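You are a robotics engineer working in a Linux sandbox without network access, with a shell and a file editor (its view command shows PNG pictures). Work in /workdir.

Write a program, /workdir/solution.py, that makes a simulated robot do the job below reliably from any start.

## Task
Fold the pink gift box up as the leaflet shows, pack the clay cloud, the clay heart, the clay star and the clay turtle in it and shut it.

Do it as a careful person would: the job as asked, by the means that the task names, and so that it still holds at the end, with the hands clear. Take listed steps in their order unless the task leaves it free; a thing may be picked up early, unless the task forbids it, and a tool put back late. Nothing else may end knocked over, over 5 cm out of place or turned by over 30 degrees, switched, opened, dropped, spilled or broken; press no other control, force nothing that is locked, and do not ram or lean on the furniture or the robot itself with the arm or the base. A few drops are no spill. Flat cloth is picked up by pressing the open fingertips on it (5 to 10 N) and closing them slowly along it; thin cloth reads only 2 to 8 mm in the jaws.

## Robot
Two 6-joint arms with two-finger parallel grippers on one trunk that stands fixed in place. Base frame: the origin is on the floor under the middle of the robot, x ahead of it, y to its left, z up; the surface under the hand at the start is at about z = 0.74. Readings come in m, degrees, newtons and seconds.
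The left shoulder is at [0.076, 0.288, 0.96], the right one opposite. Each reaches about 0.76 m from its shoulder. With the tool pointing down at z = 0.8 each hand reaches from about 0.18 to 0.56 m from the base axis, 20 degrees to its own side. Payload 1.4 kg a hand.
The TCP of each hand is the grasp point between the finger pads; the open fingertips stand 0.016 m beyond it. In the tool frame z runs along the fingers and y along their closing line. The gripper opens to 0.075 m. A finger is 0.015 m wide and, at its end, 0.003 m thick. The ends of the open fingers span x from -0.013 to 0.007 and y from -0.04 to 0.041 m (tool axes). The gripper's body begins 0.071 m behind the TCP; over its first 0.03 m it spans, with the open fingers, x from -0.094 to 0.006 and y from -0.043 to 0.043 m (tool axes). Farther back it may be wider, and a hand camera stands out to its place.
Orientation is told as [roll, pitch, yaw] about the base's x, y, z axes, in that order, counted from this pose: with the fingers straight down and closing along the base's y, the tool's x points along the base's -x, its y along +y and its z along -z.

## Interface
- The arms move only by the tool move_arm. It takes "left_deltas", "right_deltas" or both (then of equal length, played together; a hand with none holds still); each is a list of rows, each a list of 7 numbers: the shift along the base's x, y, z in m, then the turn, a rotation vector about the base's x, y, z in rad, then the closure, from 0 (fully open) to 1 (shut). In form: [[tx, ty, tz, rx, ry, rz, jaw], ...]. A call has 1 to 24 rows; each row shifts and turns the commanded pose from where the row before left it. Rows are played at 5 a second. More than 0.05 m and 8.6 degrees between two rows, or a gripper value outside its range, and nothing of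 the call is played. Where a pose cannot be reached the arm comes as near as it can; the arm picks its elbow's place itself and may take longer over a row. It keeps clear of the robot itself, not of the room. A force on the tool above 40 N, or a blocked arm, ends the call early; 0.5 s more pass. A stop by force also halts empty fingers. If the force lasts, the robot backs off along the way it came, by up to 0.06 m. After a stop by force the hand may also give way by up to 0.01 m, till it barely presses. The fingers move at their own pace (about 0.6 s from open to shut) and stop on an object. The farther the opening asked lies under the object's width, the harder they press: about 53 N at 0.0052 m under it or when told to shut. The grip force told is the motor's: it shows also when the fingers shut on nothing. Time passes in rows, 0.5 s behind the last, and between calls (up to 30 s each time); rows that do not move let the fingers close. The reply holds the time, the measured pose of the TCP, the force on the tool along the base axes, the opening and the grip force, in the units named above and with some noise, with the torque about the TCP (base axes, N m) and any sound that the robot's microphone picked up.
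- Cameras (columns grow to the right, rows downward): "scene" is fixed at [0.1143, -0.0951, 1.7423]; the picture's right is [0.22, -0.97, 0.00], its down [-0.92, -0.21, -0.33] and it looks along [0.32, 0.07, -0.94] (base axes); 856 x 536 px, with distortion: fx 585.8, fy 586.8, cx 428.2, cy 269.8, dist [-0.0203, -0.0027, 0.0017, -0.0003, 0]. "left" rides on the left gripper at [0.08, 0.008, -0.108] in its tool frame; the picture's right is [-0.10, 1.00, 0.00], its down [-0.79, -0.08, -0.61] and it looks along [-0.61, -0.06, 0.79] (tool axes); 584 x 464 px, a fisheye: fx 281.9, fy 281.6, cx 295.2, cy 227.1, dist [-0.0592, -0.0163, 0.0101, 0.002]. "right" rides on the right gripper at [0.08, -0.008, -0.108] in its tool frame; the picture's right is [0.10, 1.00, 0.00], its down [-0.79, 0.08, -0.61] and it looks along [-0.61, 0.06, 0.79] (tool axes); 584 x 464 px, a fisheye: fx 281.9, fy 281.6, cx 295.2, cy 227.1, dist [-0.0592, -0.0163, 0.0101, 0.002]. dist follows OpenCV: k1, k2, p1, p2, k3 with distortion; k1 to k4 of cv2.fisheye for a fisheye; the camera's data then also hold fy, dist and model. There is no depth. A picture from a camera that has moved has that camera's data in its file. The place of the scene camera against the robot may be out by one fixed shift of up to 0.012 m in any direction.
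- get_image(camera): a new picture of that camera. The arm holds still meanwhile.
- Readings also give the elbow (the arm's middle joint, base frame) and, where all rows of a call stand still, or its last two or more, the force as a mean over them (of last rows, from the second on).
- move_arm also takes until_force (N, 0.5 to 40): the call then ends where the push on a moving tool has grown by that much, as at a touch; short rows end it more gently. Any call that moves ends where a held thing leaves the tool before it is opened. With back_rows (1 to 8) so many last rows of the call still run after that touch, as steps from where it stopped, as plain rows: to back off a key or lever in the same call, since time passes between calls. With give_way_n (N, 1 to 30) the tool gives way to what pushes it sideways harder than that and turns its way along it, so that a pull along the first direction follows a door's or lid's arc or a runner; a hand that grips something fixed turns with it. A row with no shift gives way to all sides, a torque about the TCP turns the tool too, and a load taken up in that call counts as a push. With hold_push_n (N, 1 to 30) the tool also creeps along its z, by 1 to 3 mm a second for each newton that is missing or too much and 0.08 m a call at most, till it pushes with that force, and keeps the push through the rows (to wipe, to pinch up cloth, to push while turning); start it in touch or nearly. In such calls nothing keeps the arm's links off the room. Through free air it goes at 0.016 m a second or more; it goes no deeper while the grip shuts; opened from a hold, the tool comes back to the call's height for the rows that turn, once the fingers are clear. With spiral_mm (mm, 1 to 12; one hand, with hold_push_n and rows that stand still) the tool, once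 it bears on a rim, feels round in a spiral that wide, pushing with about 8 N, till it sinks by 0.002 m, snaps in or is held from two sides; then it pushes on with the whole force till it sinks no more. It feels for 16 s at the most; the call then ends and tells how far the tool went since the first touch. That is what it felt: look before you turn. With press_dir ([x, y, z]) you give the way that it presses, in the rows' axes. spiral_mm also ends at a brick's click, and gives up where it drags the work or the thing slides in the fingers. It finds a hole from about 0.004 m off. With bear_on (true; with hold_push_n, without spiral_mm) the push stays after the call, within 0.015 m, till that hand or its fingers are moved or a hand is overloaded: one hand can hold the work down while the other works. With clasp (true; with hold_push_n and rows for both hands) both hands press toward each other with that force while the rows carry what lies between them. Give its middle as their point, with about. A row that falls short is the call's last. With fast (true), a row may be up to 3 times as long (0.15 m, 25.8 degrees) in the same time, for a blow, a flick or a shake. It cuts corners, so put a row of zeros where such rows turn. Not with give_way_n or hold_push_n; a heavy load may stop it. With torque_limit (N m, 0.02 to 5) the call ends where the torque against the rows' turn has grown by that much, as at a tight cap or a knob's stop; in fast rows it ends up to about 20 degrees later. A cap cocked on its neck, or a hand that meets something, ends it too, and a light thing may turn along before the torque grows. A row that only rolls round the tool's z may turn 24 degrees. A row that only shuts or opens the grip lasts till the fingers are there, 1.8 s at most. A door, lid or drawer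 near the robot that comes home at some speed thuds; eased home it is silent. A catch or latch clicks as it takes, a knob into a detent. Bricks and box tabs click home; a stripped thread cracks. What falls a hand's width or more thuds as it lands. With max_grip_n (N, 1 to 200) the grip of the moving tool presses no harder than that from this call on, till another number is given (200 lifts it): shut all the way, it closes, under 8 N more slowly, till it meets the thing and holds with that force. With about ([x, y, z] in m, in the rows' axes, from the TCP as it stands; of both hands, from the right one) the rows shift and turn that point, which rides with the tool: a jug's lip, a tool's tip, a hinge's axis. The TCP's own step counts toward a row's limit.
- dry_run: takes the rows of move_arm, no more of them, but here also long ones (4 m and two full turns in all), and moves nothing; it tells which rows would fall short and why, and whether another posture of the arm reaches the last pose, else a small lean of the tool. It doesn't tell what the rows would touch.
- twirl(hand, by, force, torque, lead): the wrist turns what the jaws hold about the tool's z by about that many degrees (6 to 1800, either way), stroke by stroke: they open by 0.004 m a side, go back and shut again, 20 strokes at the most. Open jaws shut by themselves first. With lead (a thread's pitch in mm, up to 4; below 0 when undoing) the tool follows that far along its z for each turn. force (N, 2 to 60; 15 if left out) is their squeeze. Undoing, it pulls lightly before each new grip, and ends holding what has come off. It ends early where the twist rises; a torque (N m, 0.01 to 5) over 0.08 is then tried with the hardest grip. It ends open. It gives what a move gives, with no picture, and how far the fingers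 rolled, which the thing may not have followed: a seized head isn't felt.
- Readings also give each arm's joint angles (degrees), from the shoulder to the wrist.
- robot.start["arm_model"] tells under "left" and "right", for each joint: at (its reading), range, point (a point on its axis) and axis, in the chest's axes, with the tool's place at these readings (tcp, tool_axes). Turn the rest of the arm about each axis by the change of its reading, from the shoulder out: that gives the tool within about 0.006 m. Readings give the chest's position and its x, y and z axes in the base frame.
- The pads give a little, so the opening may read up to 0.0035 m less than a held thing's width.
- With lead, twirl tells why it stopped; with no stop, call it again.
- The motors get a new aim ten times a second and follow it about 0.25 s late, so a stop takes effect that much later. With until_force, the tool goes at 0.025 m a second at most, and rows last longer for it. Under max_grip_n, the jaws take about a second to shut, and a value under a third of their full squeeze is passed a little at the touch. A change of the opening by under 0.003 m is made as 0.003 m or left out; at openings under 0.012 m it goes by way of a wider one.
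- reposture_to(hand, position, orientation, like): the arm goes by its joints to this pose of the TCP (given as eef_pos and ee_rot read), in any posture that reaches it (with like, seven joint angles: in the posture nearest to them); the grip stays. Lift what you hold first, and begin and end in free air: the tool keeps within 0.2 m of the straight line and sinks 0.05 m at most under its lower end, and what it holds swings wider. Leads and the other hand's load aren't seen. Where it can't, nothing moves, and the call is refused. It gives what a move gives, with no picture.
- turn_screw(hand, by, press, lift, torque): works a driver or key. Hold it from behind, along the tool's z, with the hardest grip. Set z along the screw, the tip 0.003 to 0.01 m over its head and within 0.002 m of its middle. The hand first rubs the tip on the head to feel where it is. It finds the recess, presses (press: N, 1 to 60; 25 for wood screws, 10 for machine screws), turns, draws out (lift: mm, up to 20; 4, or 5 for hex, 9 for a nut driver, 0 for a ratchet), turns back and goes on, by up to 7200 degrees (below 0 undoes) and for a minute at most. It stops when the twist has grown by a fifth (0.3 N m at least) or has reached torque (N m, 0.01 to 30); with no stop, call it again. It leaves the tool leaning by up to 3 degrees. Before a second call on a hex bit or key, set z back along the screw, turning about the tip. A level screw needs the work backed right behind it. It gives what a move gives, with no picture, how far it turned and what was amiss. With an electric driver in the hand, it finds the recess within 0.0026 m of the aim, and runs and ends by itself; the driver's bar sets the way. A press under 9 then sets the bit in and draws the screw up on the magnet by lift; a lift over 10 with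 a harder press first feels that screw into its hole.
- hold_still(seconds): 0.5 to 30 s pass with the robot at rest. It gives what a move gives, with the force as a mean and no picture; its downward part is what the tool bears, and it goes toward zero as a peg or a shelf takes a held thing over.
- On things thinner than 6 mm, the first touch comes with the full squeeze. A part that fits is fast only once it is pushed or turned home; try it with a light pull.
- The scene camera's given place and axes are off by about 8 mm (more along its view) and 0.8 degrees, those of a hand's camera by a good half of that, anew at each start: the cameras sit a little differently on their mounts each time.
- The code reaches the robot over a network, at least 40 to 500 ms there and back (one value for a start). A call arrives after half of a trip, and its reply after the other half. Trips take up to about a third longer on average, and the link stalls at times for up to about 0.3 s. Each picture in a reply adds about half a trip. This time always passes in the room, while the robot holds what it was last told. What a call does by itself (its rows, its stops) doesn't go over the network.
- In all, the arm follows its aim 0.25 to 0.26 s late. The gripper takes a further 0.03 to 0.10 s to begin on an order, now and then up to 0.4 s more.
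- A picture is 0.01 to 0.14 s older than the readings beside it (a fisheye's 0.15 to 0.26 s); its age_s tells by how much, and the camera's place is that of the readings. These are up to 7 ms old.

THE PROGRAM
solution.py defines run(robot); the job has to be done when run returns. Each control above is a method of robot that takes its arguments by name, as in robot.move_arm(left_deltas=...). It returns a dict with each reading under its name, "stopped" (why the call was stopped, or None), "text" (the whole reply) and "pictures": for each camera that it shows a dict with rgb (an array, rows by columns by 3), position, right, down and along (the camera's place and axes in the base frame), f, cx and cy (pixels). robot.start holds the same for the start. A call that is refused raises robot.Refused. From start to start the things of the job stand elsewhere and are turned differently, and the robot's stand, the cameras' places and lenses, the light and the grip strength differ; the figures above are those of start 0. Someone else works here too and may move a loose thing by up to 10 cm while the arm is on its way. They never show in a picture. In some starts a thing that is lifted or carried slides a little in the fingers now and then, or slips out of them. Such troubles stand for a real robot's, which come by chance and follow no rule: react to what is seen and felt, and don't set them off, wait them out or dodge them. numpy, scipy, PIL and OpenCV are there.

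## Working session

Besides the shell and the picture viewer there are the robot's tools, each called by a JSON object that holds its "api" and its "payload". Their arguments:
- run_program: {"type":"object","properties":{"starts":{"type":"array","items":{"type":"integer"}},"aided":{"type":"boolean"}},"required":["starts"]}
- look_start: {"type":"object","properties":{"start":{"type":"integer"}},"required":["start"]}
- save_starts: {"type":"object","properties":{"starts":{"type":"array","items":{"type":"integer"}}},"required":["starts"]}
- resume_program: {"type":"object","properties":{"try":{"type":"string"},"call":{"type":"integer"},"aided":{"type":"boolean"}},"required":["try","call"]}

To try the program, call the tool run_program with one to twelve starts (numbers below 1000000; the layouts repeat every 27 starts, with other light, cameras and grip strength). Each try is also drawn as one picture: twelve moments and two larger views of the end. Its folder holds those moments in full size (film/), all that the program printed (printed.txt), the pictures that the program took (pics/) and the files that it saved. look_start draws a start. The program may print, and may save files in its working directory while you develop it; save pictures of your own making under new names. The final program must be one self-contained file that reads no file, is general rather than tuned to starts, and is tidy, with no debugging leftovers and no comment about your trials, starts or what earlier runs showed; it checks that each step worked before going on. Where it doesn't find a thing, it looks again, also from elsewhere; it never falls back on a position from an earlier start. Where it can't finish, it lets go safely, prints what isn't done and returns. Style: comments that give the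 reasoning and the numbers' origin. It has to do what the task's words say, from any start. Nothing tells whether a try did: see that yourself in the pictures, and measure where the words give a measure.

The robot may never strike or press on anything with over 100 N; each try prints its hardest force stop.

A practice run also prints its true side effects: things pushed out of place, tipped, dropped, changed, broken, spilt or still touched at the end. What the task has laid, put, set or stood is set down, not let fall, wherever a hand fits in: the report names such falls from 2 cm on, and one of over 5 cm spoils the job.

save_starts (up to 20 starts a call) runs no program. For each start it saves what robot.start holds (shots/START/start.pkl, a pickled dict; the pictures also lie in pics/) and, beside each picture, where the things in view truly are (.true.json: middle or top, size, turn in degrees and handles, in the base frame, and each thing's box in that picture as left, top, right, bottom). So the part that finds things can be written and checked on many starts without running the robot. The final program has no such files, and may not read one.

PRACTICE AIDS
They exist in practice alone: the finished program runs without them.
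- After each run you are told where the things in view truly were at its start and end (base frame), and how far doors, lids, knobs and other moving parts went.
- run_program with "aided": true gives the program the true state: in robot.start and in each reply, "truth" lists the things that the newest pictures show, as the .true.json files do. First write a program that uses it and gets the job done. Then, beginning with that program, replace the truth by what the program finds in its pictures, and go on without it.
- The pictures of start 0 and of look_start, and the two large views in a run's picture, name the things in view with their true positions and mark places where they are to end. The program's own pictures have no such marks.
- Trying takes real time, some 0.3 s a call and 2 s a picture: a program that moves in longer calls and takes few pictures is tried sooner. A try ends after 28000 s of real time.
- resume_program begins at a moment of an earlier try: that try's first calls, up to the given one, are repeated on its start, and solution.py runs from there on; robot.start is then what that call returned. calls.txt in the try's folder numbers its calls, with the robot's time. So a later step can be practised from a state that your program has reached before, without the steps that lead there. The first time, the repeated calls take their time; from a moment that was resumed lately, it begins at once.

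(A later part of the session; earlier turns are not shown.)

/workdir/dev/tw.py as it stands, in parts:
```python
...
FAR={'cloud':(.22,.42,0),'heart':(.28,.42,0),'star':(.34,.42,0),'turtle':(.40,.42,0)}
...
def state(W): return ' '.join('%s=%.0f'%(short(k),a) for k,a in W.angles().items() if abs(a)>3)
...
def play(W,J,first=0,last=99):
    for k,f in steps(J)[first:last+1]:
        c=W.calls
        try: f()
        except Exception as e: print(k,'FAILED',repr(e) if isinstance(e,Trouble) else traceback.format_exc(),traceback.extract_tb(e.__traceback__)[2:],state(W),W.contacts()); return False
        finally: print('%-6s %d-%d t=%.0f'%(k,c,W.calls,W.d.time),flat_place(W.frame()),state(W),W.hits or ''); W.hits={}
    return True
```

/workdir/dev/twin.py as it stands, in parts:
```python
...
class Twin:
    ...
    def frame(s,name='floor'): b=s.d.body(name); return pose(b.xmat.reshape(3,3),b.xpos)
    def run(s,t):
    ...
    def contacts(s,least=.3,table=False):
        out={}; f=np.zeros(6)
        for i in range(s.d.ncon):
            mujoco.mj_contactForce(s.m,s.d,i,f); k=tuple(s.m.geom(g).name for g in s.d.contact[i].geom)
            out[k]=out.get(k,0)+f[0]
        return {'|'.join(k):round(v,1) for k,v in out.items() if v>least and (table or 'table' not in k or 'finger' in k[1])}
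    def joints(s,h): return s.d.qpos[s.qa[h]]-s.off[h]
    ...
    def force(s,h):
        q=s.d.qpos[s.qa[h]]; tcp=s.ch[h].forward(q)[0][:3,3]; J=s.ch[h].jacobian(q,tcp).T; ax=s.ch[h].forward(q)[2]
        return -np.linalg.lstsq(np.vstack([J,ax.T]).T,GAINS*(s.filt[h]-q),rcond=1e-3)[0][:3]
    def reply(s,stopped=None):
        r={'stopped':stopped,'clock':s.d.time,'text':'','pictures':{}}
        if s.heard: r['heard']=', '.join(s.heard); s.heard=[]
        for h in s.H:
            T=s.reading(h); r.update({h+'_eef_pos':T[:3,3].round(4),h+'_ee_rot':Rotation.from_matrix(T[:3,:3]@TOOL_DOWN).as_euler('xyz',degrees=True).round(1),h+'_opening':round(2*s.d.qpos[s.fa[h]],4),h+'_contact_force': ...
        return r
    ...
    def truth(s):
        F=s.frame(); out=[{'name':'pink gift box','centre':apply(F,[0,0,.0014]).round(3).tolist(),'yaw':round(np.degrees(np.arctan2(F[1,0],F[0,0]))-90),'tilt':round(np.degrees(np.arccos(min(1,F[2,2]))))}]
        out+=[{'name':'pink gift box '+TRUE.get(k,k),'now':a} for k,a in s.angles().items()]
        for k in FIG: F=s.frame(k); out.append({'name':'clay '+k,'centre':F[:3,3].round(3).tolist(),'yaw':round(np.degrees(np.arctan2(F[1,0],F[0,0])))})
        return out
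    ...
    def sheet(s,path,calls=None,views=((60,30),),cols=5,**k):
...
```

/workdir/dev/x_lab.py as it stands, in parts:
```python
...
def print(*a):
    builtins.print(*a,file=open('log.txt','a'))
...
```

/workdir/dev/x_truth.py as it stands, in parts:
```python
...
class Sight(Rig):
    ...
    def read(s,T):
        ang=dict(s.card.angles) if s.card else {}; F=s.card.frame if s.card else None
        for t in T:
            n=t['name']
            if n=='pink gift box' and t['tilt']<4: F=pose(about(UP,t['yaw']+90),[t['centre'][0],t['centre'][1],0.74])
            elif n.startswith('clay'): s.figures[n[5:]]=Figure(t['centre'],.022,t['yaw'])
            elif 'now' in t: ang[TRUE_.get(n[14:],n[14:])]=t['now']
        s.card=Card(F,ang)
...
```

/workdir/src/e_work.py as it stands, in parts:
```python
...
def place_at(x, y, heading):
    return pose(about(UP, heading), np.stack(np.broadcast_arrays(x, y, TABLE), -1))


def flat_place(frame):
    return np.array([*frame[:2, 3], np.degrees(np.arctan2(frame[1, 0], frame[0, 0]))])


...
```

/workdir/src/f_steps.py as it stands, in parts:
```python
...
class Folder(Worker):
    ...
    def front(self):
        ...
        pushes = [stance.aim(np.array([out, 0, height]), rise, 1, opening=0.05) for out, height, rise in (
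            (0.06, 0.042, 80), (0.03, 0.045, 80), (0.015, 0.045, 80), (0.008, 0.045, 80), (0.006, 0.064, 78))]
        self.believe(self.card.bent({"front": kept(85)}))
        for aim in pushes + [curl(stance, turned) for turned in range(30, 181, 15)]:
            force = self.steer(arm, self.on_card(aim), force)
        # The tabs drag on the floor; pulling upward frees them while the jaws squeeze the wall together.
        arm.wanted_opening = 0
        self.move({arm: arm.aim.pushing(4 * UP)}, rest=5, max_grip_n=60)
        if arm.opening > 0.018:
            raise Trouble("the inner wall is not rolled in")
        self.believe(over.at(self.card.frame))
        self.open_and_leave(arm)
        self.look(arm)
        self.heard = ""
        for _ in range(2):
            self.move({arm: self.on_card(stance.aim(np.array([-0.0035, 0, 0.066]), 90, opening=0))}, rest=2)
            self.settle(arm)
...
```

```bash
cd /workdir; cat dev/twin.py dev/tw.py dev/x_truth.py dev/u3.py
```

```text
"""My own rough physics model of the cell, for planning and logic tests only."""
import os; os.environ.setdefault('OMP_NUM_THREADS','1')
import pickle, json, mujoco
for _f in ('src/a_base.py','src/b_card.py'): exec(open('/workdir/'+_f).read())
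GAINS=np.array([80,80,80,10,10,10.]); LAG=np.radians([0.3,0.55,0.55,0.4,0.42,0.38])
TRUE={'front':'front wall','rim':'wall top','inner':'inner wall','back':'back wall','flap':'lid flap','left wing':'left lid wing','right wing':'right lid wing'}
FIG={'cloud':((.053,.031),(150,185,225)),'heart':((.038,.038),(200,35,45)),'star':((.039,.038),(225,175,30)),'turtle':((.032,.038),(40,120,50))}
LEN={'front':155,'rim':80,'inner':80,'back':155,'lid':146,'flap':134}
def fm(a): return ' '.join('%.6g'%x for x in np.ravel(a))
def quat(R): q=Rotation.from_matrix(R).as_quat(); return fm([q[3],*q[:3]])
def layout(n):
    T={}
    for c in ('scene','left','right'):
        for t in json.load(open(f'/workdir/shots/{n%27}/pics/000_{c}.true.json'))['things']: T[t['name']]=t
    return T
class Refused(Exception): pass
class Twin:
    Refused=Refused
    def __init__(s,n,box=None,angles=None,err=1.0,mu=.4,fmu=.62,cmu=.35,seed=None,figs=None,stiff=1.0,keep=.6):
        s.layout=n%27; s.rng=rng=np.random.default_rng(n if seed is None else seed); s.keep=keep
        st=pickle.load(open(f'/workdir/shots/{n%27}/start.pkl','rb')); T=layout(n); s.st=st
        b=T['pink gift box']; box=pose(about(UP,b['yaw']+90),[*b['centre'][:2],.74]) if box is None else box
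        s.H=('left','right'); s.ch={h:Chain(st['arm_model'][h],np.array(st['chest position'])) for h in s.H}
        s.off={h:rng.normal(size=6)*np.radians([.12,.12,.12,.35,.35,.35])*err for h in s.H}
        s.cmd={h:pose(Rotation.from_euler('xyz',st[h+'_ee_rot'],degrees=True).as_matrix()@TOOL_DOWN,st[h+'_eef_pos']) for h in s.H}
        s.mount={h:inverse(s.cmd[h])@View(st['pictures'][h]).frame for h in s.H}
        s.mount_true={h:s.mount[h]@pose(turn(rng.normal(size=3)*.004*min(err,1.5)),rng.normal(size=3)*.0015*min(err,1.5)) for h in s.H}
        A='';W='';X='';act=''
        for sg in (1,-1):
            A+=f'<mesh name="f{sg}" vertex="{fm([(x,sg*y,z) for z,x0,y1 in ((.016,-.009,.003),(-.06,-.085,.025)) for x in (x0,.006) for y in (0,y1)])}"/>'
        for i,h in enumerate(s.H):
            q=s.ch[h].solve(s.cmd[h])[0]+s.off[h]; tool,pts,axes=s.ch[h].forward(q); piv=[s.ch[h].foot+[0,0,.92],*pts,pts[3]]
            ct=f'contype="{2<<i}" conaffinity="{1|(4>>i)|8}"'
            for j in range(6):
                g=f'<geom name="{h} link{j}" type="capsule" fromto="{fm(piv[j])} {fm(piv[j+1])}" size=".03" mass="0" {ct} rgba=".9 .9 .9 1"/>' if j in(1,2,3) else ''
                W+=f'<body name="{h}{j}" gravcomp="1"><inertial pos="{fm(piv[j])}" mass="{[.5,1,.8,.4,.3,.2][j]}" diaginertia=".001 .001 .001"/><joint name="{h}{j}" pos="{fm(piv[j])}" axis="{fm(axes[j])}" ref="{q[j]}" damping="{[6,6,6,1,1,.8][j]}" armature="{[.03,.03,.03,.004,.004,.004][j]}" frictionloss="{LAG[j]*GAINS[j]}" solreffriction=".004 1" solimpfriction=".99 .999 .001"/>{g}'
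                act+=f'<position joint="{h}{j}" kp="{GAINS[j]}"/>'
            W+=f'<body name="{h}" pos="{fm(tool[:3,3])}" quat="{quat(tool[:3,:3])}" gravcomp="1"><geom name="{h} body" type="box" pos="-.044 0 -.086" size=".05 .043 .015" mass=".3" {ct}/><geom name="{h} motor" type="cylinder" pos="-.044 0 -.14" size=".03 .04" mass="0" {ct}/><geom name="{h} cam" type="sphere" pos=".085 0 -.112" size=".018" mass="0" group="3" {ct}/><geom name="{h} stalk" type="capsule" fromto="0 0 -.115 .06 0 -.122" size=".007" mass="0" group="3" {ct}/>'
            for sg in (1,-1): W+=f'<body name="{h}f{sg}" gravcomp="1"><joint name="{h}f{sg}" type="slide" axis="0 {sg} 0" range="0 .0378" damping="60" armature=".5"/><geom name="{h} finger{sg}" type="mesh" mesh="f{sg}" mass=".05" priority="2" friction="{fmu} .004 .001" condim="4" {ct}/></body>'
            W+='</body>'*7; act+=f'<motor joint="{h}f1"/>'; X+=f'<joint joint1="{h}f1" joint2="{h}f-1" solref=".004 1" solimp=".999 .9999 .001"/>'
        def panel(name):
            nonlocal A
            p=PANELS[name]; o=p.outline[[0,1,-2,-1]] if name=='inner' else p.outline
            A+=f'<mesh name="{name}" vertex="{fm([(*v,z) for v in o for z in (0,CARD)])}"/>'; area=cv2.contourArea(o.astype('float32'))
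            ct='contype="1" conaffinity="15" rgba=".8 .45 .5 1"'; lo,hi=o.min(0),o.max(0)
            g=f'<geom name="{name}" type="box" pos="{fm([*(lo+hi)/2,CARD/2])}" size="{fm([*(hi-lo)/2,CARD/2])}"' if abs(area-np.prod(hi-lo))<1e-6 else f'<geom name="{name}" type="mesh" mesh="{name}"'
            g+=f' mass="{area*.33}" friction="{cmu}" {ct}/>'
            if name=='inner': g+=''.join(f'<geom name="tab{k}" type="box" pos="-.1885 {k*.0415} .0014" size=".0012 .016 .0014" mass="0" friction="{cmu}" {ct}/>' for k in (1,-1))
            j=f'<joint name="{name}" pos="{fm(p.crease)}" axis="{fm(p.axis)}" damping="{.004 if "ear" not in name else .0015}" armature="1e-4" range="-1.6 3.08" frictionloss=".002"/>' if p.parent else '<joint name="box" type="free" armature="2e-5"/>'
            at='' if p.parent else f'pos="{fm(box[:3,3])}" quat="{quat(box[:3,:3])}"'
            return f'<body name="{name}" {at}>{j}{g}'+''.join(panel(k) for k in NAMES if PANELS[k].parent==name)+'</body>'
        W+=panel('floor')
        for k,((a,b_),c) in FIG.items():
            t=T['clay '+k]; at=figs[k] if figs else (*t['centre'][:2],t['yaw'])
            A+=f'<mesh name="{k}" vertex="{fm([(a/2*np.cos(u)*f,b_/2*np.sin(u)*f,z) for u in np.arange(10)*np.pi/5 for z,f in ((-.009,.92),(0,1),(.009,.75))])}"/>'
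            W+=f'<body name="{k}" pos="{at[0]} {at[1]} .7492" quat="{quat(about(UP,at[2]))}"><joint type="free" armature="1e-6" damping="1e-5"/><geom name="{k}" type="mesh" mesh="{k}" mass=".02" friction=".6" contype="8" conaffinity="15" rgba="{fm(np.array(c)/255)} 1"/></body>'
        ex=''.join(f'<exclude body1="{a}" body2="{b}"/>' for a,b in [('front','inner')]+[('floor',f'{k} {e} ear') for k in ('left','right') for e in ()])
        s.m=m=mujoco.MjModel.from_xml_string(f'<mujoco><compiler angle="radian" boundmass="1e-5" boundinertia="1e-9"/><option timestep=".002" integrator="implicitfast" cone="elliptic" impratio="20" noslip_iterations="2" iterations="30" tolerance="1e-7"><flag multiccd="enable"/></option><default><geom solref=".005 1" solimp=".98 .995 .001" rgba=".2 .2 .2 1"/></default><asset>{A}</asset><worldbody><geom name="table" type="plane" pos="0 0 .74" size="2 2 .1" friction="{mu}" priority="1" contype="1" conaffinity="15" rgba=".85 .8 .7 1"/><geom name="stand" type="box" pos="0 0 .91" size=".17 .24 .01" contype="1" conaffinity="15"/>{W}</worldbody><contact>{ex}</contact><equality>{X}</equality><actuator>{act}</actuator></mujoco>')
        s.d=d=mujoco.MjData(m)
        s.qa={h:np.array([m.joint(f'{h}{j}').qposadr[0] for j in range(6)]) for h in s.H}; s.fa={h:m.joint(h+'f1').qposadr[0] for h in s.H}
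        for h in s.H: d.qpos[s.fa[h]]=d.qpos[m.joint(h+'f-1').qposadr[0]]=.0375
        s.jid=np.array([m.joint(k).id for k in FOLDS]); s.ja=m.jnt_qposadr[s.jid]
        s.M=np.array([.24*stiff*LEN.get(k,158 if 'side' in k else 140 if 'wing' in k else 52)/158 for k in FOLDS])
        s.p=np.zeros(len(FOLDS)); s.deep=s.p.copy(); s.latched=False; s.heard=[]
        for k,a in (angles or {}).items():
            i=FOLDS.index(k); a,rest=a if isinstance(a,tuple) else (a,a); d.qpos[s.ja[i]]=np.radians(a); s.p[i]=rest; s.deep[i]=rest
        s.target={h:d.qpos[s.qa[h]].copy() for h in s.H}; s.filt={h:s.target[h].copy() for h in s.H}
        s.jaw={h:.075 for h in s.H}; s.jf=dict(s.jaw); s.grip={h:53. for h in s.H}; s.hits={}; s.film=[]; s.calls=0; s.peak=0
        s.run(.3); s.start=s.reply()|{'arm_model':st['arm_model'],'chest position':st['chest position'],'pictures':st['pictures'],'truth':s.truth()}; s.render=False
    def angles(s): return dict(zip(FOLDS,np.degrees(s.d.qpos[s.ja]).round(1).tolist()))
    def frame(s,name='floor'): b=s.d.body(name); return pose(b.xmat.reshape(3,3),b.xpos)
    def run(s,t):
        m,d=s.m,s.d
        for _ in range(int(round(t/.01))):
            for i,h in enumerate(s.H):
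                s.filt[h]+=(s.target[h]-s.filt[h])*.1; d.ctrl[7*i:7*i+6]=s.filt[h]
                s.jf[h]+=np.clip(s.jaw[h]-(.005 if s.jaw[h]<1e-4 else 0)-s.jf[h],-.0012,.0012)
                d.ctrl[7*i+6]=2*np.clip((s.jf[h]-2*d.qpos[s.fa[h]])*6000,-s.grip[h],53)
            q=np.degrees(d.qpos[s.ja]); s.deep=np.maximum(s.deep,abs(s.p)); w=13+.52*s.deep; s.p+=(np.clip(s.p,q-w,q+w)-s.p)*.005/1.52; s.p=np.clip(s.p,q-w*1.3,q+w*1.3); k=s.M/np.radians(w); p=s.p.copy()
            if not s.latched and q[0]>84 and abs(q[1]+q[2]-180)<7 and q[1]>80:
                s.latched=True; s.heard.append('click, click'); 
                for g in ('tab1','tab-1'): m.geom(g).contype=m.geom(g).conaffinity=0
            if s.latched: p[:3]=90.5,89,91; k[:3]=8,2,2
            m.qpos_spring[s.ja]=np.radians(p); m.jnt_stiffness[s.jid]=k; mujoco.mj_step(m,d,5)
    def contacts(s,least=.3,table=False):
        out={}; f=np.zeros(6)
        for i in range(s.d.ncon):
            mujoco.mj_contactForce(s.m,s.d,i,f); k=tuple(s.m.geom(g).name for g in s.d.contact[i].geom)
            out[k]=out.get(k,0)+f[0]
        return {'|'.join(k):round(v,1) for k,v in out.items() if v>least and (table or 'table' not in k or 'finger' in k[1])}
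    def joints(s,h): return s.d.qpos[s.qa[h]]-s.off[h]
    def reading(s,h): return s.ch[h].forward(s.joints(h))[0]
    def force(s,h):
        q=s.d.qpos[s.qa[h]]; tcp=s.ch[h].forward(q)[0][:3,3]; J=s.ch[h].jacobian(q,tcp).T; ax=s.ch[h].forward(q)[2]
        return -np.linalg.lstsq(np.vstack([J,ax.T]).T,GAINS*(s.filt[h]-q),rcond=1e-3)[0][:3]
    def reply(s,stopped=None):
        r={'stopped':stopped,'clock':s.d.time,'text':'','pictures':{}}
        if s.heard: r['heard']=', '.join(s.heard); s.heard=[]
        for h in s.H:
            T=s.reading(h); r.update({h+'_eef_pos':T[:3,3].round(4),h+'_ee_rot':Rotation.from_matrix(T[:3,:3]@TOOL_DOWN).as_euler('xyz',degrees=True).round(1),h+'_opening':round(2*s.d.qpos[s.fa[h]],4),h+'_contact_force':s.force(h).round(1).tolist(),h+'_gripper_force':abs(s.d.ctrl[7*s.H.index(h)+6]/2)})
        return r
    def move_arm(s,max_grip_n=None,**k):
        rows={h:np.array(k.pop(h+'_deltas')) for h in s.H if h+'_deltas' in k}; assert not k,k; s.calls+=1; why=None
        for h,r in rows.items():
            assert 1<=len(r)<=24 and np.linalg.norm(r[:,:3],axis=1).max()<=.05 and np.linalg.norm(r[:,3:6],axis=1).max()<=.1501 and 0<=r[:,6].min() and r[:,6].max()<=1
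            if max_grip_n: s.grip[h]=min(53,max_grip_n)
        s.run(.2)
        for i in range(len(next(iter(rows.values())))):
            for half in (0,1):
                for h,r in rows.items():
                    T=s.cmd[h]; s.cmd[h]=pose(turn(r[i,3:6]/2)@T[:3,:3],T[:3,3]+r[i,:3]/2); q,sp=s.ch[h].solve(s.cmd[h]); s.jaw[h]=.075*(1-r[i,6])
                    if sp<-3.5 or (np.minimum(q-s.ch[h].low,s.ch[h].high-q).min()<-.02): why=f'row {i}: {h} out of reach'
                    s.target[h]=np.clip(q,s.ch[h].low,s.ch[h].high)+s.off[h]
                s.run(.1)
            for c,v in s.contacts(.5).items():
                if any(w in c for w in ('link','body','motor','cam','stalk','stand')) or c.count('finger')==2 and 'left f' in c and 'right f' in c or 'finger' not in c and any(f in c for f in FIG) and 'floor' not in c: s.hits.setdefault(c,(s.calls,v))
            for h in rows:
                F=np.linalg.norm(s.force(h)); s.peak=max(s.peak,F)
                if F>42: why=f'stopped in row {i} ({h} hand): force'
            if why:
                for h in rows: s.cmd[h]=s.reading(h); s.target[h]=s.d.qpos[s.qa[h]].copy()
                break
        s.run(.5); s.film.append((s.calls,s.d.qpos.copy())); return s.reply(why)
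    def hold_still(s,seconds): s.calls+=1; s.run(min(seconds,7)); s.d.time+=max(0,seconds-7); s.film.append((s.calls,s.d.qpos.copy())); return s.reply()
    def dry_run(s,**k): s.calls+=1; return {'text':'every row'}
    def truth(s):
        F=s.frame(); out=[{'name':'pink gift box','centre':apply(F,[0,0,.0014]).round(3).tolist(),'yaw':round(np.degrees(np.arctan2(F[1,0],F[0,0]))-90),'tilt':round(np.degrees(np.arccos(min(1,F[2,2]))))}]
        out+=[{'name':'pink gift box '+TRUE.get(k,k),'now':a} for k,a in s.angles().items()]
        for k in FIG: F=s.frame(k); out.append({'name':'clay '+k,'centre':F[:3,3].round(3).tolist(),'yaw':round(np.degrees(np.arctan2(F[1,0],F[0,0])))})
        return out
    def get_image(s,camera):
        s.calls+=1; s.d.time+=.6; p=dict(s.st['pictures'][camera])
        if camera!='scene':
            F=s.reading(camera)@s.mount[camera]; p.update(position=F[:3,3],right=F[:3,0],down=F[:3,1],along=F[:3,2])
        if s.render: p['rgb']=s.render(s,camera,p)
        return {'pictures':{camera:p},'truth':s.truth()}
    def shot(s,az,el,at=None,size=.5,px=300,qpos=None):
        """orthographic sketch; az = direction looked along, in degrees from +x"""
        m=s.m; d=mujoco.MjData(m); d.qpos[:]=s.d.qpos if qpos is None else qpos; mujoco.mj_kinematics(m,d); mujoco.mj_comPos(m,d)
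        at=d.body('floor').xpos+[0,0,.07]+d.body('floor').xmat.reshape(3,3)[:,0]*.04 if at is None else np.array(at)
        R=about(UP,az)@about(LEFT,el); eye=at-R[:,0]*1.5; g=(np.arange(px)/px-.5)*size/1.5
        v=unit(R[:,0]-g[None,:,None]*R[:,1]-g[:,None,None]*R[:,2]).reshape(-1,3); ids=np.zeros(len(v),'int32'); dist=np.zeros(len(v)); nr=np.zeros(3*len(v))
        m.geom('stand').group=5; mujoco.mj_multiRay(m,d,eye,v.ravel(),np.array([1,1,1,1,1,0],'uint8'),True,-1,ids,dist,nr,len(v),5); m.geom('stand').group=0
        nr=nr.reshape(-1,3); c=m.geom_rgba[ids,:3]*(.6+.4*np.abs(nr@unit([.3,.5,.8])))[:,None]; c[m.geom_rgba[ids,0]==np.float32(.2)]+=.2; c[ids<0]=1
        im=(c.reshape(px,px,3)[...,::-1]*255).clip(0,255).astype('uint8'); I=ids.reshape(px,px); im[:-1][I[1:]!=I[:-1]]=0; im[:,:-1][I[:,1:]!=I[:,:-1]]=0
        return im
    def sheet(s,path,calls=None,views=((60,30),),cols=5,**k):
        fr=[f for f in s.film if calls is None or f[0] in calls] or [(0,None)]
        if len(fr)*len(views)>20: fr=[fr[i] for i in np.linspace(0,len(fr)-1,20//len(views)).round().astype(int)]
        ims=[]
        for c,q in fr:
            for az,el in views:
                im=s.shot(az,el,qpos=q,**k); cv2.putText(im,str(c),(3,14),0,.5,(255,0,0),1); ims.append(im)
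        ims+=[0*ims[0]]*(-len(ims)%cols); cv2.imwrite(path,np.vstack([np.hstack(ims[i:i+cols]) for i in range(0,len(ims),cols)]))
import time,sys,traceback
exec(open('/workdir/dev/twin.py').read())
for _f in ('src/c_arm.py','dev/x_truth.py','src/e_work.py','src/f_steps.py'): exec(compile(open('/workdir/'+_f).read(),_f,'exec'))
np.set_printoptions(suppress=True,linewidth=200,precision=3)
FAR={'cloud':(.22,.42,0),'heart':(.28,.42,0),'star':(.34,.42,0),'turtle':(.40,.42,0)}
def short(k): return ''.join(w[0] for w in k.split()) if ' ' in k else k
_choose=Worker.choose
def choose(s,ways,helps=(),stay=False):
    t=time.time(); w,h,f=_choose(s,ways,helps,stay)
    m=[round(float(s.margins(x,f[None])[0]),2) for x in (w,h) if x]+[round(s.joint_margin([w,h] if h else [w],w.shapes,f),2)]
    print('    choose',w.arm.name,flat_place(f),'margins',m,'cost %.2f'%w.cost,h and (h.wall,round(h.cost,2)),'%.1fs'%(time.time()-t)); return w,h,f
Worker.choose=choose
def state(W): return ' '.join('%s=%.0f'%(short(k),a) for k,a in W.angles().items() if abs(a)>3)
def steps(J):
    other=lambda: min(SIDES,key=J.card.angles.get)
    return [('side1',J.first_side),('side2',lambda:J.side(other()))]+[(short(n),lambda n=n,t=t:J.ear(n,t)) for n,t in (('left back ear',152),('left front ear',142),('right front ear',142),('right back ear',152))]+[('front',J.front),('back',J.back)]+[(short(n),lambda n=n,t=t:J.lid_flap(n,t)) for n,t in (('left wing',143),('right wing',143),('flap',150))]+[('shut',J.shut)]
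def play(W,J,first=0,last=99):
    for k,f in steps(J)[first:last+1]:
        c=W.calls
        try: f()
        except Exception as e: print(k,'FAILED',repr(e) if isinstance(e,Trouble) else traceback.format_exc(),traceback.extract_tb(e.__traceback__)[2:],state(W),W.contacts()); return False
        finally: print('%-6s %d-%d t=%.0f'%(k,c,W.calls,W.d.time),flat_place(W.frame()),state(W),W.hits or ''); W.hits={}
    return True


class Figure:
    def __init__(s,place,radius=.022,yaw=0): s.place,s.radius,s.yaw=np.array(place,float),radius,yaw
TRUE_={'front wall':'front','wall top':'rim','inner wall':'inner','back wall':'back','lid flap':'flap','left lid wing':'left wing','right lid wing':'right wing'}
LEAF={0:(.60,.06,.58,.5),1:(.54,.1,.65,.5),2:(.64,.16,.66,.56),3:(.65,-.21,1.05,-.21),4:(.45,.22,.53,.6),5:(.59,.22,.66,.6),6:(.61,-.01,.69,.42),7:(.65,.16,.66,.56),8:(.65,.14,.66,.54),9:(.59,.12,.6,.52),10:(.65,.14,.68,.54),11:(.55,.08,.58,.48),12:(.57,.09,.57,.49),13:(.53,.14,.6,.54),14:(.61,.04,.66,.44),15:(.65,.14,.65,.54),16:(.57,.16,.55,.56),17:(.59,.02,.58,.42),18:(.65,.08,.62,.48),19:(.57,.16,.54,.56),20:(.65,.14,.62,.54),21:(.55,.06,.58,.46),22:(.63,.02,.6,.42),23:(.59,.06,.56,.46),24:(.63,.06,.68,.46),25:(.61,.04,.58,.44),26:(.57,-.04,.52,.36)}
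class Sight(Rig):
    def __init__(s,robot):
        super().__init__(robot); s.card=None; s.figures={}; s.read(robot.start['truth'])
        a,b=np.array(LEAF[getattr(robot,'layout',19)]).reshape(2,2); d=unit(b-a); n=np.array([d[1],-d[0]])
        s.leaflet=((a+b)/2+n*.05,np.array([d,n]),np.array([norm(b-a)/2+.015,.065]))
    def from_leaflet(s,points):
        c,A,h=s.leaflet; return norm(np.maximum(np.abs((points[...,:2]-c)@A.T)-h,0))
    def read(s,T):
        ang=dict(s.card.angles) if s.card else {}; F=s.card.frame if s.card else None
        for t in T:
            n=t['name']
            if n=='pink gift box' and t['tilt']<4: F=pose(about(UP,t['yaw']+90),[t['centre'][0],t['centre'][1],0.74])
            elif n.startswith('clay'): s.figures[n[5:]]=Figure(t['centre'],.022,t['yaw'])
            elif 'now' in t: ang[TRUE_.get(n[14:],n[14:])]=t['now']
        s.card=Card(F,ang)
    def believe(s,card,spread=.003): s.card=card
    def look(s,*arms):
        for a in arms: s.read(s.robot.get_image(camera=a.name)['truth'])
exec(open('/workdir/dev/tw.py').read())
n=int(sys.argv[1]); W=Twin(n,figs=FAR,err=.5); J=Folder(W); t0=time.time()
play(W,J,0,int(sys.argv[2]) if len(sys.argv)>2 else 99); print('wall',time.time()-t0); W.sheet('pics/w.jpg',calls=range(W.calls-25,W.calls+1))
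```

```bash
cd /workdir
python - <<'E'
import re
s=open('dev/twin.py').read()
s=s.replace("h+'_opening':round(2*s.d.qpos[s.fa[h]],4)","h+'_opening':s.opening(h)")
s=s.replace("    def reply(s,stopped=None):","    def opening(s,h):\n        o=2*s.d.qpos[s.fa[h]]; held=sum(v for c,v in s.contacts(1).items() if h+' finger' in c and c.count('finger')==1 and 'table' not in c)>30\n        return round(max(o,.0023 if held else 0),4)\n    def reply(s,stopped=None):")
open('dev/twin.py','w').write(s)
E
timeout 550 python dev/u3.py 19 5
```

```text
    choose left [ 0.35   0.018 -3.   ] margins [1.0, 1.0, 1] cost 0.20 (None, 0.06) 0.5s
    choose left [  0.36   0.02 -20.  ] margins [1.0, 1] cost 0.00 None 0.3s
side1  0-27 t=62 [  0.35    0.023 -19.928] ls=82 
    choose right [  0.4    0.02 -10.  ] margins [1.0, 1.0, 1] cost 0.00 ('left side', 0) 0.6s
    choose right [ 0.4  -0.06 10.  ] margins [1.0, np.float64(0.58)] cost 0.00 None 0.3s
side2 FAILED Trouble('the right hand has no hold of the card') [<FrameSummary file src/f_steps.py, line 233 in side>, <FrameSummary file src/f_steps.py, line 224 in second_side>, <FrameSummary file src/f_steps.py, line 137 in fold_side>, <FrameSummary file src/e_work.py, line 299 in bring>, <FrameSummary file src/e_work.py, line 237 in check_grip>] ls=85 rs=47 {'right side|right finger1': np.float64(15.4), 'right side|right finger-1': np.float64(12.0)}
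side2  27-40 t=87 [ 0.393 -0.064  9.755] ls=85 rs=47 
wall 17.666080951690674
```

```bash
cd /workdir; sed -i "s/and 'table' not in c)>30/and 'table' not in c)>8/" dev/twin.py; sed -i "s/return {'|'.join(k):round(v,1) for/return {'|'.join(k):round(float(v),1) for/" dev/twin.py; sed -i "s/traceback.extract_tb(e.__traceback__)\[2:\]/[(f.name,f.lineno) for f in traceback.extract_tb(e.__traceback__)[2:]]/; s/\[round(s.joint_margin(\[w,h\] if h else \[w\],w.shapes,f),2)\]/[round(float(s.joint_margin([w,h] if h else [w],w.shapes,f)),2)]/" dev/tw.py
(timeout 550 python dev/u3.py 19 > /tmp/a.txt 2>&1 &  timeout 550 python dev/u3.py 0 > /tmp/b.txt 2>&1; wait); cat /tmp/a.txt /tmp/b.txt
```

```text
    choose left [ 0.35   0.018 -3.   ] margins [1.0, 1.0, 1.0] cost 0.20 (None, 0.06) 0.5s
    choose left [  0.36   0.02 -20.  ] margins [1.0, 1.0] cost 0.00 None 0.4s
side1  0-27 t=62 [  0.35    0.023 -19.928] ls=82 
    choose right [  0.4    0.02 -10.  ] margins [1.0, 1.0, 1.0] cost 0.00 ('left side', 0) 0.6s
    choose right [ 0.4  -0.06 10.  ] margins [1.0, 0.58] cost 0.00 None 0.3s
side2  27-43 t=104 [ 0.384 -0.061 10.282] ls=85 rs=82 
    choose left [ 0.4 -0.1 10. ] margins [1.0, 1.0, 1.0] cost 0.00 ('right side', 0.15) 1.1s
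lbe FAILED Trouble('stopped in row 12 (left hand): force') [('ear', 242), ('crease', 201), ('pinch_first', 190), ('hover', 222), ('travel', 207), ('move', 201), ('play', 226)] ls=85 rs=86 {'right side|right finger1': 12.7, 'right side|right finger-1': 17.4}
lbe    43-54 t=121 [ 0.386 -0.107 10.013] ls=85 rs=86 
wall 24.261927843093872
    choose right [ 0.353 -0.079  3.   ] margins [1.0, 1.0, 1.0] cost 0.10 (None, 0.06) 0.8s
    choose right [ 0.36 -0.1   0.  ] margins [1.0, 1.0] cost 0.00 None 0.3s
side1  0-26 t=60 [ 0.375 -0.101  0.132] rs=84 
    choose left [ 0.38 -0.1   0.  ] margins [1.0, 1.0, 1.0] cost 0.00 ('right side', 0) 0.6s
    choose left [  0.36  -0.08 -40.  ] margins [1.0, 0.58] cost 0.00 None 0.2s
side2 FAILED Trouble('stopped in row 23 (left hand): force') [('side', 233), ('second_side', 224), ('fold_side', 143), ('move', 201), ('play', 226)] ls=135 lfe=-6 rs=86 {'left side|left finger1': 14.1, 'left side|left finger-1': 13.7, 'floor|left front ear': 20.4, 'front|left front ear': 8.4}
side2  26-40 t=92 [  0.346  -0.107 -37.392] ls=135 lfe=-6 rs=86 
wall 20.436366319656372
```

```bash
cd /workdir; python - <<'E'
s=open('dev/twin.py').read()
s=s.replace("GAINS*(s.filt[h]-q),rcond","-s.d.qfrc_constraint[s.va[h]],rcond")
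s=s.replace("s.fa={h:","s.va={h:np.array([m.joint(f'{h}{j}').dofadr[0] for j in range(6)]) for h in s.H}; s.fa={h:")
s=s.replace("for e in ()])","for e in ('front','back')])")
s=s.replace("if F>42: why=f'stopped in row {i} ({h} hand): force'","if F>42: why=f'stopped in row {i} ({h} hand): force {s.force(h).round()} q={np.degrees(s.joints(h)).round()}'")
open('dev/twin.py','w').write(s)
E
cat > dev/two.sh <<'E'
#!/bin/bash
# runs two commands at once
cd /workdir; (timeout 560 bash -c "$1" > /tmp/a.txt 2>&1 & timeout 560 bash -c "$2" > /tmp/b.txt 2>&1; wait); cat /tmp/a.txt; echo -----; cat /tmp/b.txt
E
chmod +x dev/two.sh; dev/two.sh "python dev/u3.py 19" "python dev/u3.py 0"
```

```text
    choose left [ 0.35   0.018 -3.   ] margins [1.0, 1.0, 1.0] cost 0.20 (None, 0.06) 0.5s
    choose left [  0.36   0.02 -20.  ] margins [1.0, 1.0] cost 0.00 None 0.3s
side1  0-27 t=62 [  0.348   0.023 -20.033] ls=83 
    choose right [  0.4    0.02 -10.  ] margins [1.0, 1.0, 1.0] cost 0.00 ('left side', 0) 0.5s
    choose right [ 0.4  -0.06 10.  ] margins [1.0, 0.58] cost 0.00 None 0.3s
side2  27-43 t=104 [ 0.383 -0.061 10.282] ls=86 rs=83 
    choose left [ 0.4 -0.1 10. ] margins [1.0, 1.0, 1.0] cost 0.00 ('right side', 0.15) 0.9s
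lbe    43-66 t=149 [ 0.362 -0.113  9.751] ls=86 lbe=91 rs=84 
    choose left [ 0.44 -0.12 30.  ] margins [1.0, 1.0, 1.0] cost 0.00 ('right side', 0.15) 1.2s
lfe    66-90 t=202 [ 0.426 -0.127 29.52 ] ls=86 lfe=84 lbe=90 rs=82 
    choose right [  0.44  -0.12 -50.  ] margins [1.0, 1.0, 1.0] cost 0.00 ('left side', 0.15) 1.2s
rfe    90-115 t=257 [  0.438  -0.112 -47.583] ls=85 lfe=85 lbe=90 rs=86 rfe=85 
    choose right [  0.438  -0.112 -48.   ] margins [1.0, 1.0, 1.0] cost 0.00 ('left side', 0.15) 1.3s
rbe    115-137 t=299 [  0.434  -0.107 -47.168] ls=85 lfe=85 lbe=90 rs=86 rfe=85 rbe=92 
    choose left [  0.434  -0.107 -47.   ] margins [1.0, 1.0, 0.89] cost 0.02 (None, 0.06) 8.0s
front FAILED Trouble('the tabs have not clicked') [] rim=12 ls=85 lfe=84 lbe=90 rs=86 rfe=85 rbe=90 {'floor|right finger-1': 20.2}
front  137-186 t=375 [  0.442  -0.115 -45.241] rim=12 ls=85 lfe=84 lbe=90 rs=86 rfe=85 rbe=90 
wall 68.06039237976074
-----
    choose right [ 0.353 -0.079  3.   ] margins [1.0, 1.0, 1.0] cost 0.10 (None, 0.06) 0.7s
    choose right [ 0.36 -0.1   0.  ] margins [1.0, 1.0] cost 0.00 None 0.4s
side1  0-26 t=60 [ 0.375 -0.102 -0.011] rs=84 
    choose left [ 0.38 -0.1   0.  ] margins [1.0, 1.0, 1.0] cost 0.00 ('right side', 0) 0.5s
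    choose left [  0.36  -0.08 -40.  ] margins [1.0, 0.58] cost 0.00 None 0.2s
side2 FAILED Trouble('the left hand has no hold of the card') [('side', 233), ('second_side', 224), ('fold_side', 137), ('bring', 299), ('check_grip', 237)] ls=44 rs=86 {'left side|left finger1': 2.6, 'left side|left finger-1': 1.2}
side2  26-39 t=86 [  0.365  -0.071 -39.15 ] ls=44 rs=86 
wall 18.913134813308716
```

```bash
cd /workdir; python - <<'E'
s=open('dev/twin.py').read()
s=s.replace('priority="2" friction="{fmu} .004 .001"','priority="2" solimp=".998 .9996 .0005" friction="{fmu} .004 .001"')
s=s.replace("and 'table' not in c)>8","and 'table' not in c)>2")
open('dev/twin.py','w').write(s)
s=open('src/f_steps.py').read()
s=s.replace("if arm.opening > 0.018:","if not 0.005 < arm.opening < 0.018:")
open('src/f_steps.py','w').write(s)
E
cat > dev/u4.py <<'E'
exec(open('/workdir/dev/tw.py').read())
# u4.py layout first last x y dir [key=value...]
n,first,last=map(int,sys.argv[1:4]); x,y,a=map(float,sys.argv[4:7]); kw=dict(err=.5)|{k:float(v) for k,v in (t.split('=') for t in sys.argv[7:])}
if 'seed' in kw: kw['seed']=int(kw['seed'])
verbose=kw.pop('v',0); az=kw.pop('az',90); el=kw.pop('el',10); back=int(kw.pop('n',40)); size=kw.pop('size',.45)
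done=[{'left side':85},{'right side':85},{'left back ear':88},{'left front ear':84},{'right front ear':84},{'right back ear':88},{'front':90,'rim':89,'inner':91},{'back':49},{'left wing':83},{'right wing':83},{'flap':86}]
ang={}
for d in done[:first]: ang|=d
W=Twin(n,box=place_at(x,y,a),angles=ang,figs=FAR,**kw); W.run(.5); W.start['truth']=W.truth(); J=Folder(W); t0=time.time()
if verbose:
    _m=W.move_arm
    def mv(**k):
        r=_m(**k); print('      ',W.calls,state(W),flat_place(W.frame()),W.contacts()); return r
    W.move_arm=mv
play(W,J,first,last); print('wall',time.time()-t0); W.sheet('pics/w.jpg',calls=range(W.calls-back,W.calls+1),views=((flat_place(W.frame())[2]+az,el),),size=size)
E
dev/two.sh "python dev/u4.py 19 6 6 .434 -.107 -47 v=1 | sed 's/ ls=[0-9]* lfe=[0-9]* lbe=[0-9]* rs=[0-9]* rfe=[0-9]* rbe=[0-9]*//'" "python dev/u3.py 0 2"
```

```text
    choose left [  0.434  -0.107 -47.   ] margins [1.0, 1.0, 0.89] cost 0.02 (None, 0.06) 7.8s
       2 [  0.434  -0.107 -47.   ] {}
       3 [  0.434  -0.107 -47.   ] {}
       5 [  0.434  -0.107 -46.982] {'floor|right finger-1': 21.1}
       6 [  0.434  -0.107 -46.982] {'floor|right finger-1': 22.2}
       8 [  0.434  -0.107 -46.982] {'table|left finger1': 10.9, 'floor|right finger-1': 22.2}
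       9 [  0.434  -0.107 -46.991] {'tab1|left finger1': 7.1, 'floor|right finger-1': 21.7}
       10 front=6 rim=17 inner=16 [  0.434  -0.107 -46.982] {'tab1|left finger1': 6.5, 'floor|right finger-1': 22.3}
       11 rim=10 [  0.434  -0.107 -46.98 ] {'floor|right finger-1': 22.7}
       12 rim=10 [  0.434  -0.107 -46.979] {'floor|right finger-1': 20.6}
       13 rim=10 [  0.434  -0.107 -46.979] {'floor|right finger-1': 20.4}
       15 rim=10 [  0.434  -0.107 -46.979] {'floor|right finger-1': 20.4}
       16 rim=10 [  0.434  -0.107 -46.979] {'floor|right finger-1': 20.4}
       17 rim=10 [  0.434  -0.107 -46.979] {'floor|right finger-1': 20.4}
       18 rim=10 [  0.434  -0.107 -46.979] {'floor|right finger-1': 20.4}
       19 rim=10 [  0.434  -0.107 -46.98 ] {'floor|right finger-1': 20.5}
       20 rim=10 [  0.434  -0.107 -46.98 ] {'floor|right finger-1': 20.4}
       21 rim=10 [  0.434  -0.107 -46.98 ] {'floor|right finger-1': 20.4}
       22 rim=10 [  0.434  -0.107 -46.98 ] {'floor|right finger-1': 20.4}
       23 rim=10 [  0.434  -0.107 -46.98 ] {'floor|right finger-1': 20.4}
       24 rim=10 [  0.434  -0.107 -46.98 ] {'floor|right finger-1': 20.4}
       25 rim=10 [  0.434  -0.107 -46.98 ] {'floor|right finger-1': 20.4}
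       26 rim=10 [  0.434  -0.107 -46.98 ] {'floor|right finger-1': 20.4}
       27 rim=10 [  0.434  -0.107 -46.98 ] {'floor|right finger-1': 20.4}
       28 rim=10 [  0.434  -0.107 -46.979] {'floor|right finger-1': 20.4}
       29 rim=10 [  0.434  -0.107 -46.979] {'floor|right finger-1': 20.4}
       30 rim=10 [  0.434  -0.107 -46.98 ] {'floor|right finger-1': 20.4}
       31 rim=10 [  0.435  -0.106 -44.8  ] {'left finger1|left front ear': 19.4, 'left finger-1|left front ear': 29.3, 'floor|right finger-1': 15.2}
front FAILED Trouble('the inner wall is not rolled in') [] rim=10 {'left finger1|left front ear': 19.4, 'left finger-1|left front ear': 29.3, 'floor|right finger-1': 15.2}
front  0-31 t=49 [  0.435  -0.106 -44.8  ] rim=10 
wall 13.382318258285522
-----
    choose right [ 0.353 -0.079  3.   ] margins [1.0, 1.0, 1.0] cost 0.10 (None, 0.06) 0.8s
    choose right [ 0.36 -0.1   0.  ] margins [1.0, 1.0] cost 0.00 None 0.3s
side1  0-27 t=61 [ 0.346 -0.099  0.026] rs=83 
    choose left [ 0.38 -0.1   0.  ] margins [1.0, 1.0, 1.0] cost 0.00 ('right side', 0) 0.7s
    choose left [  0.36  -0.08 -40.  ] margins [1.0, 0.58] cost 0.00 None 0.3s
side2  27-43 t=104 [  0.351  -0.07  -39.88 ] ls=83 rs=86 
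    choose left [ 0.3  -0.08 50.  ] margins [1.0, 1.0, 0.99] cost 0.00 ('right side', 0.15) 1.4s
lbe FAILED Trouble('no way to slide the card there') [('ear', 242), ('crease', 200), ('bring', 292)] ls=83 rs=86 {'left side|left finger1': 46.5, 'left side|left finger-1': 46.5}
lbe    43-44 t=104 [  0.351  -0.07  -39.88 ] ls=83 rs=86 
wall 21.057847023010254
```

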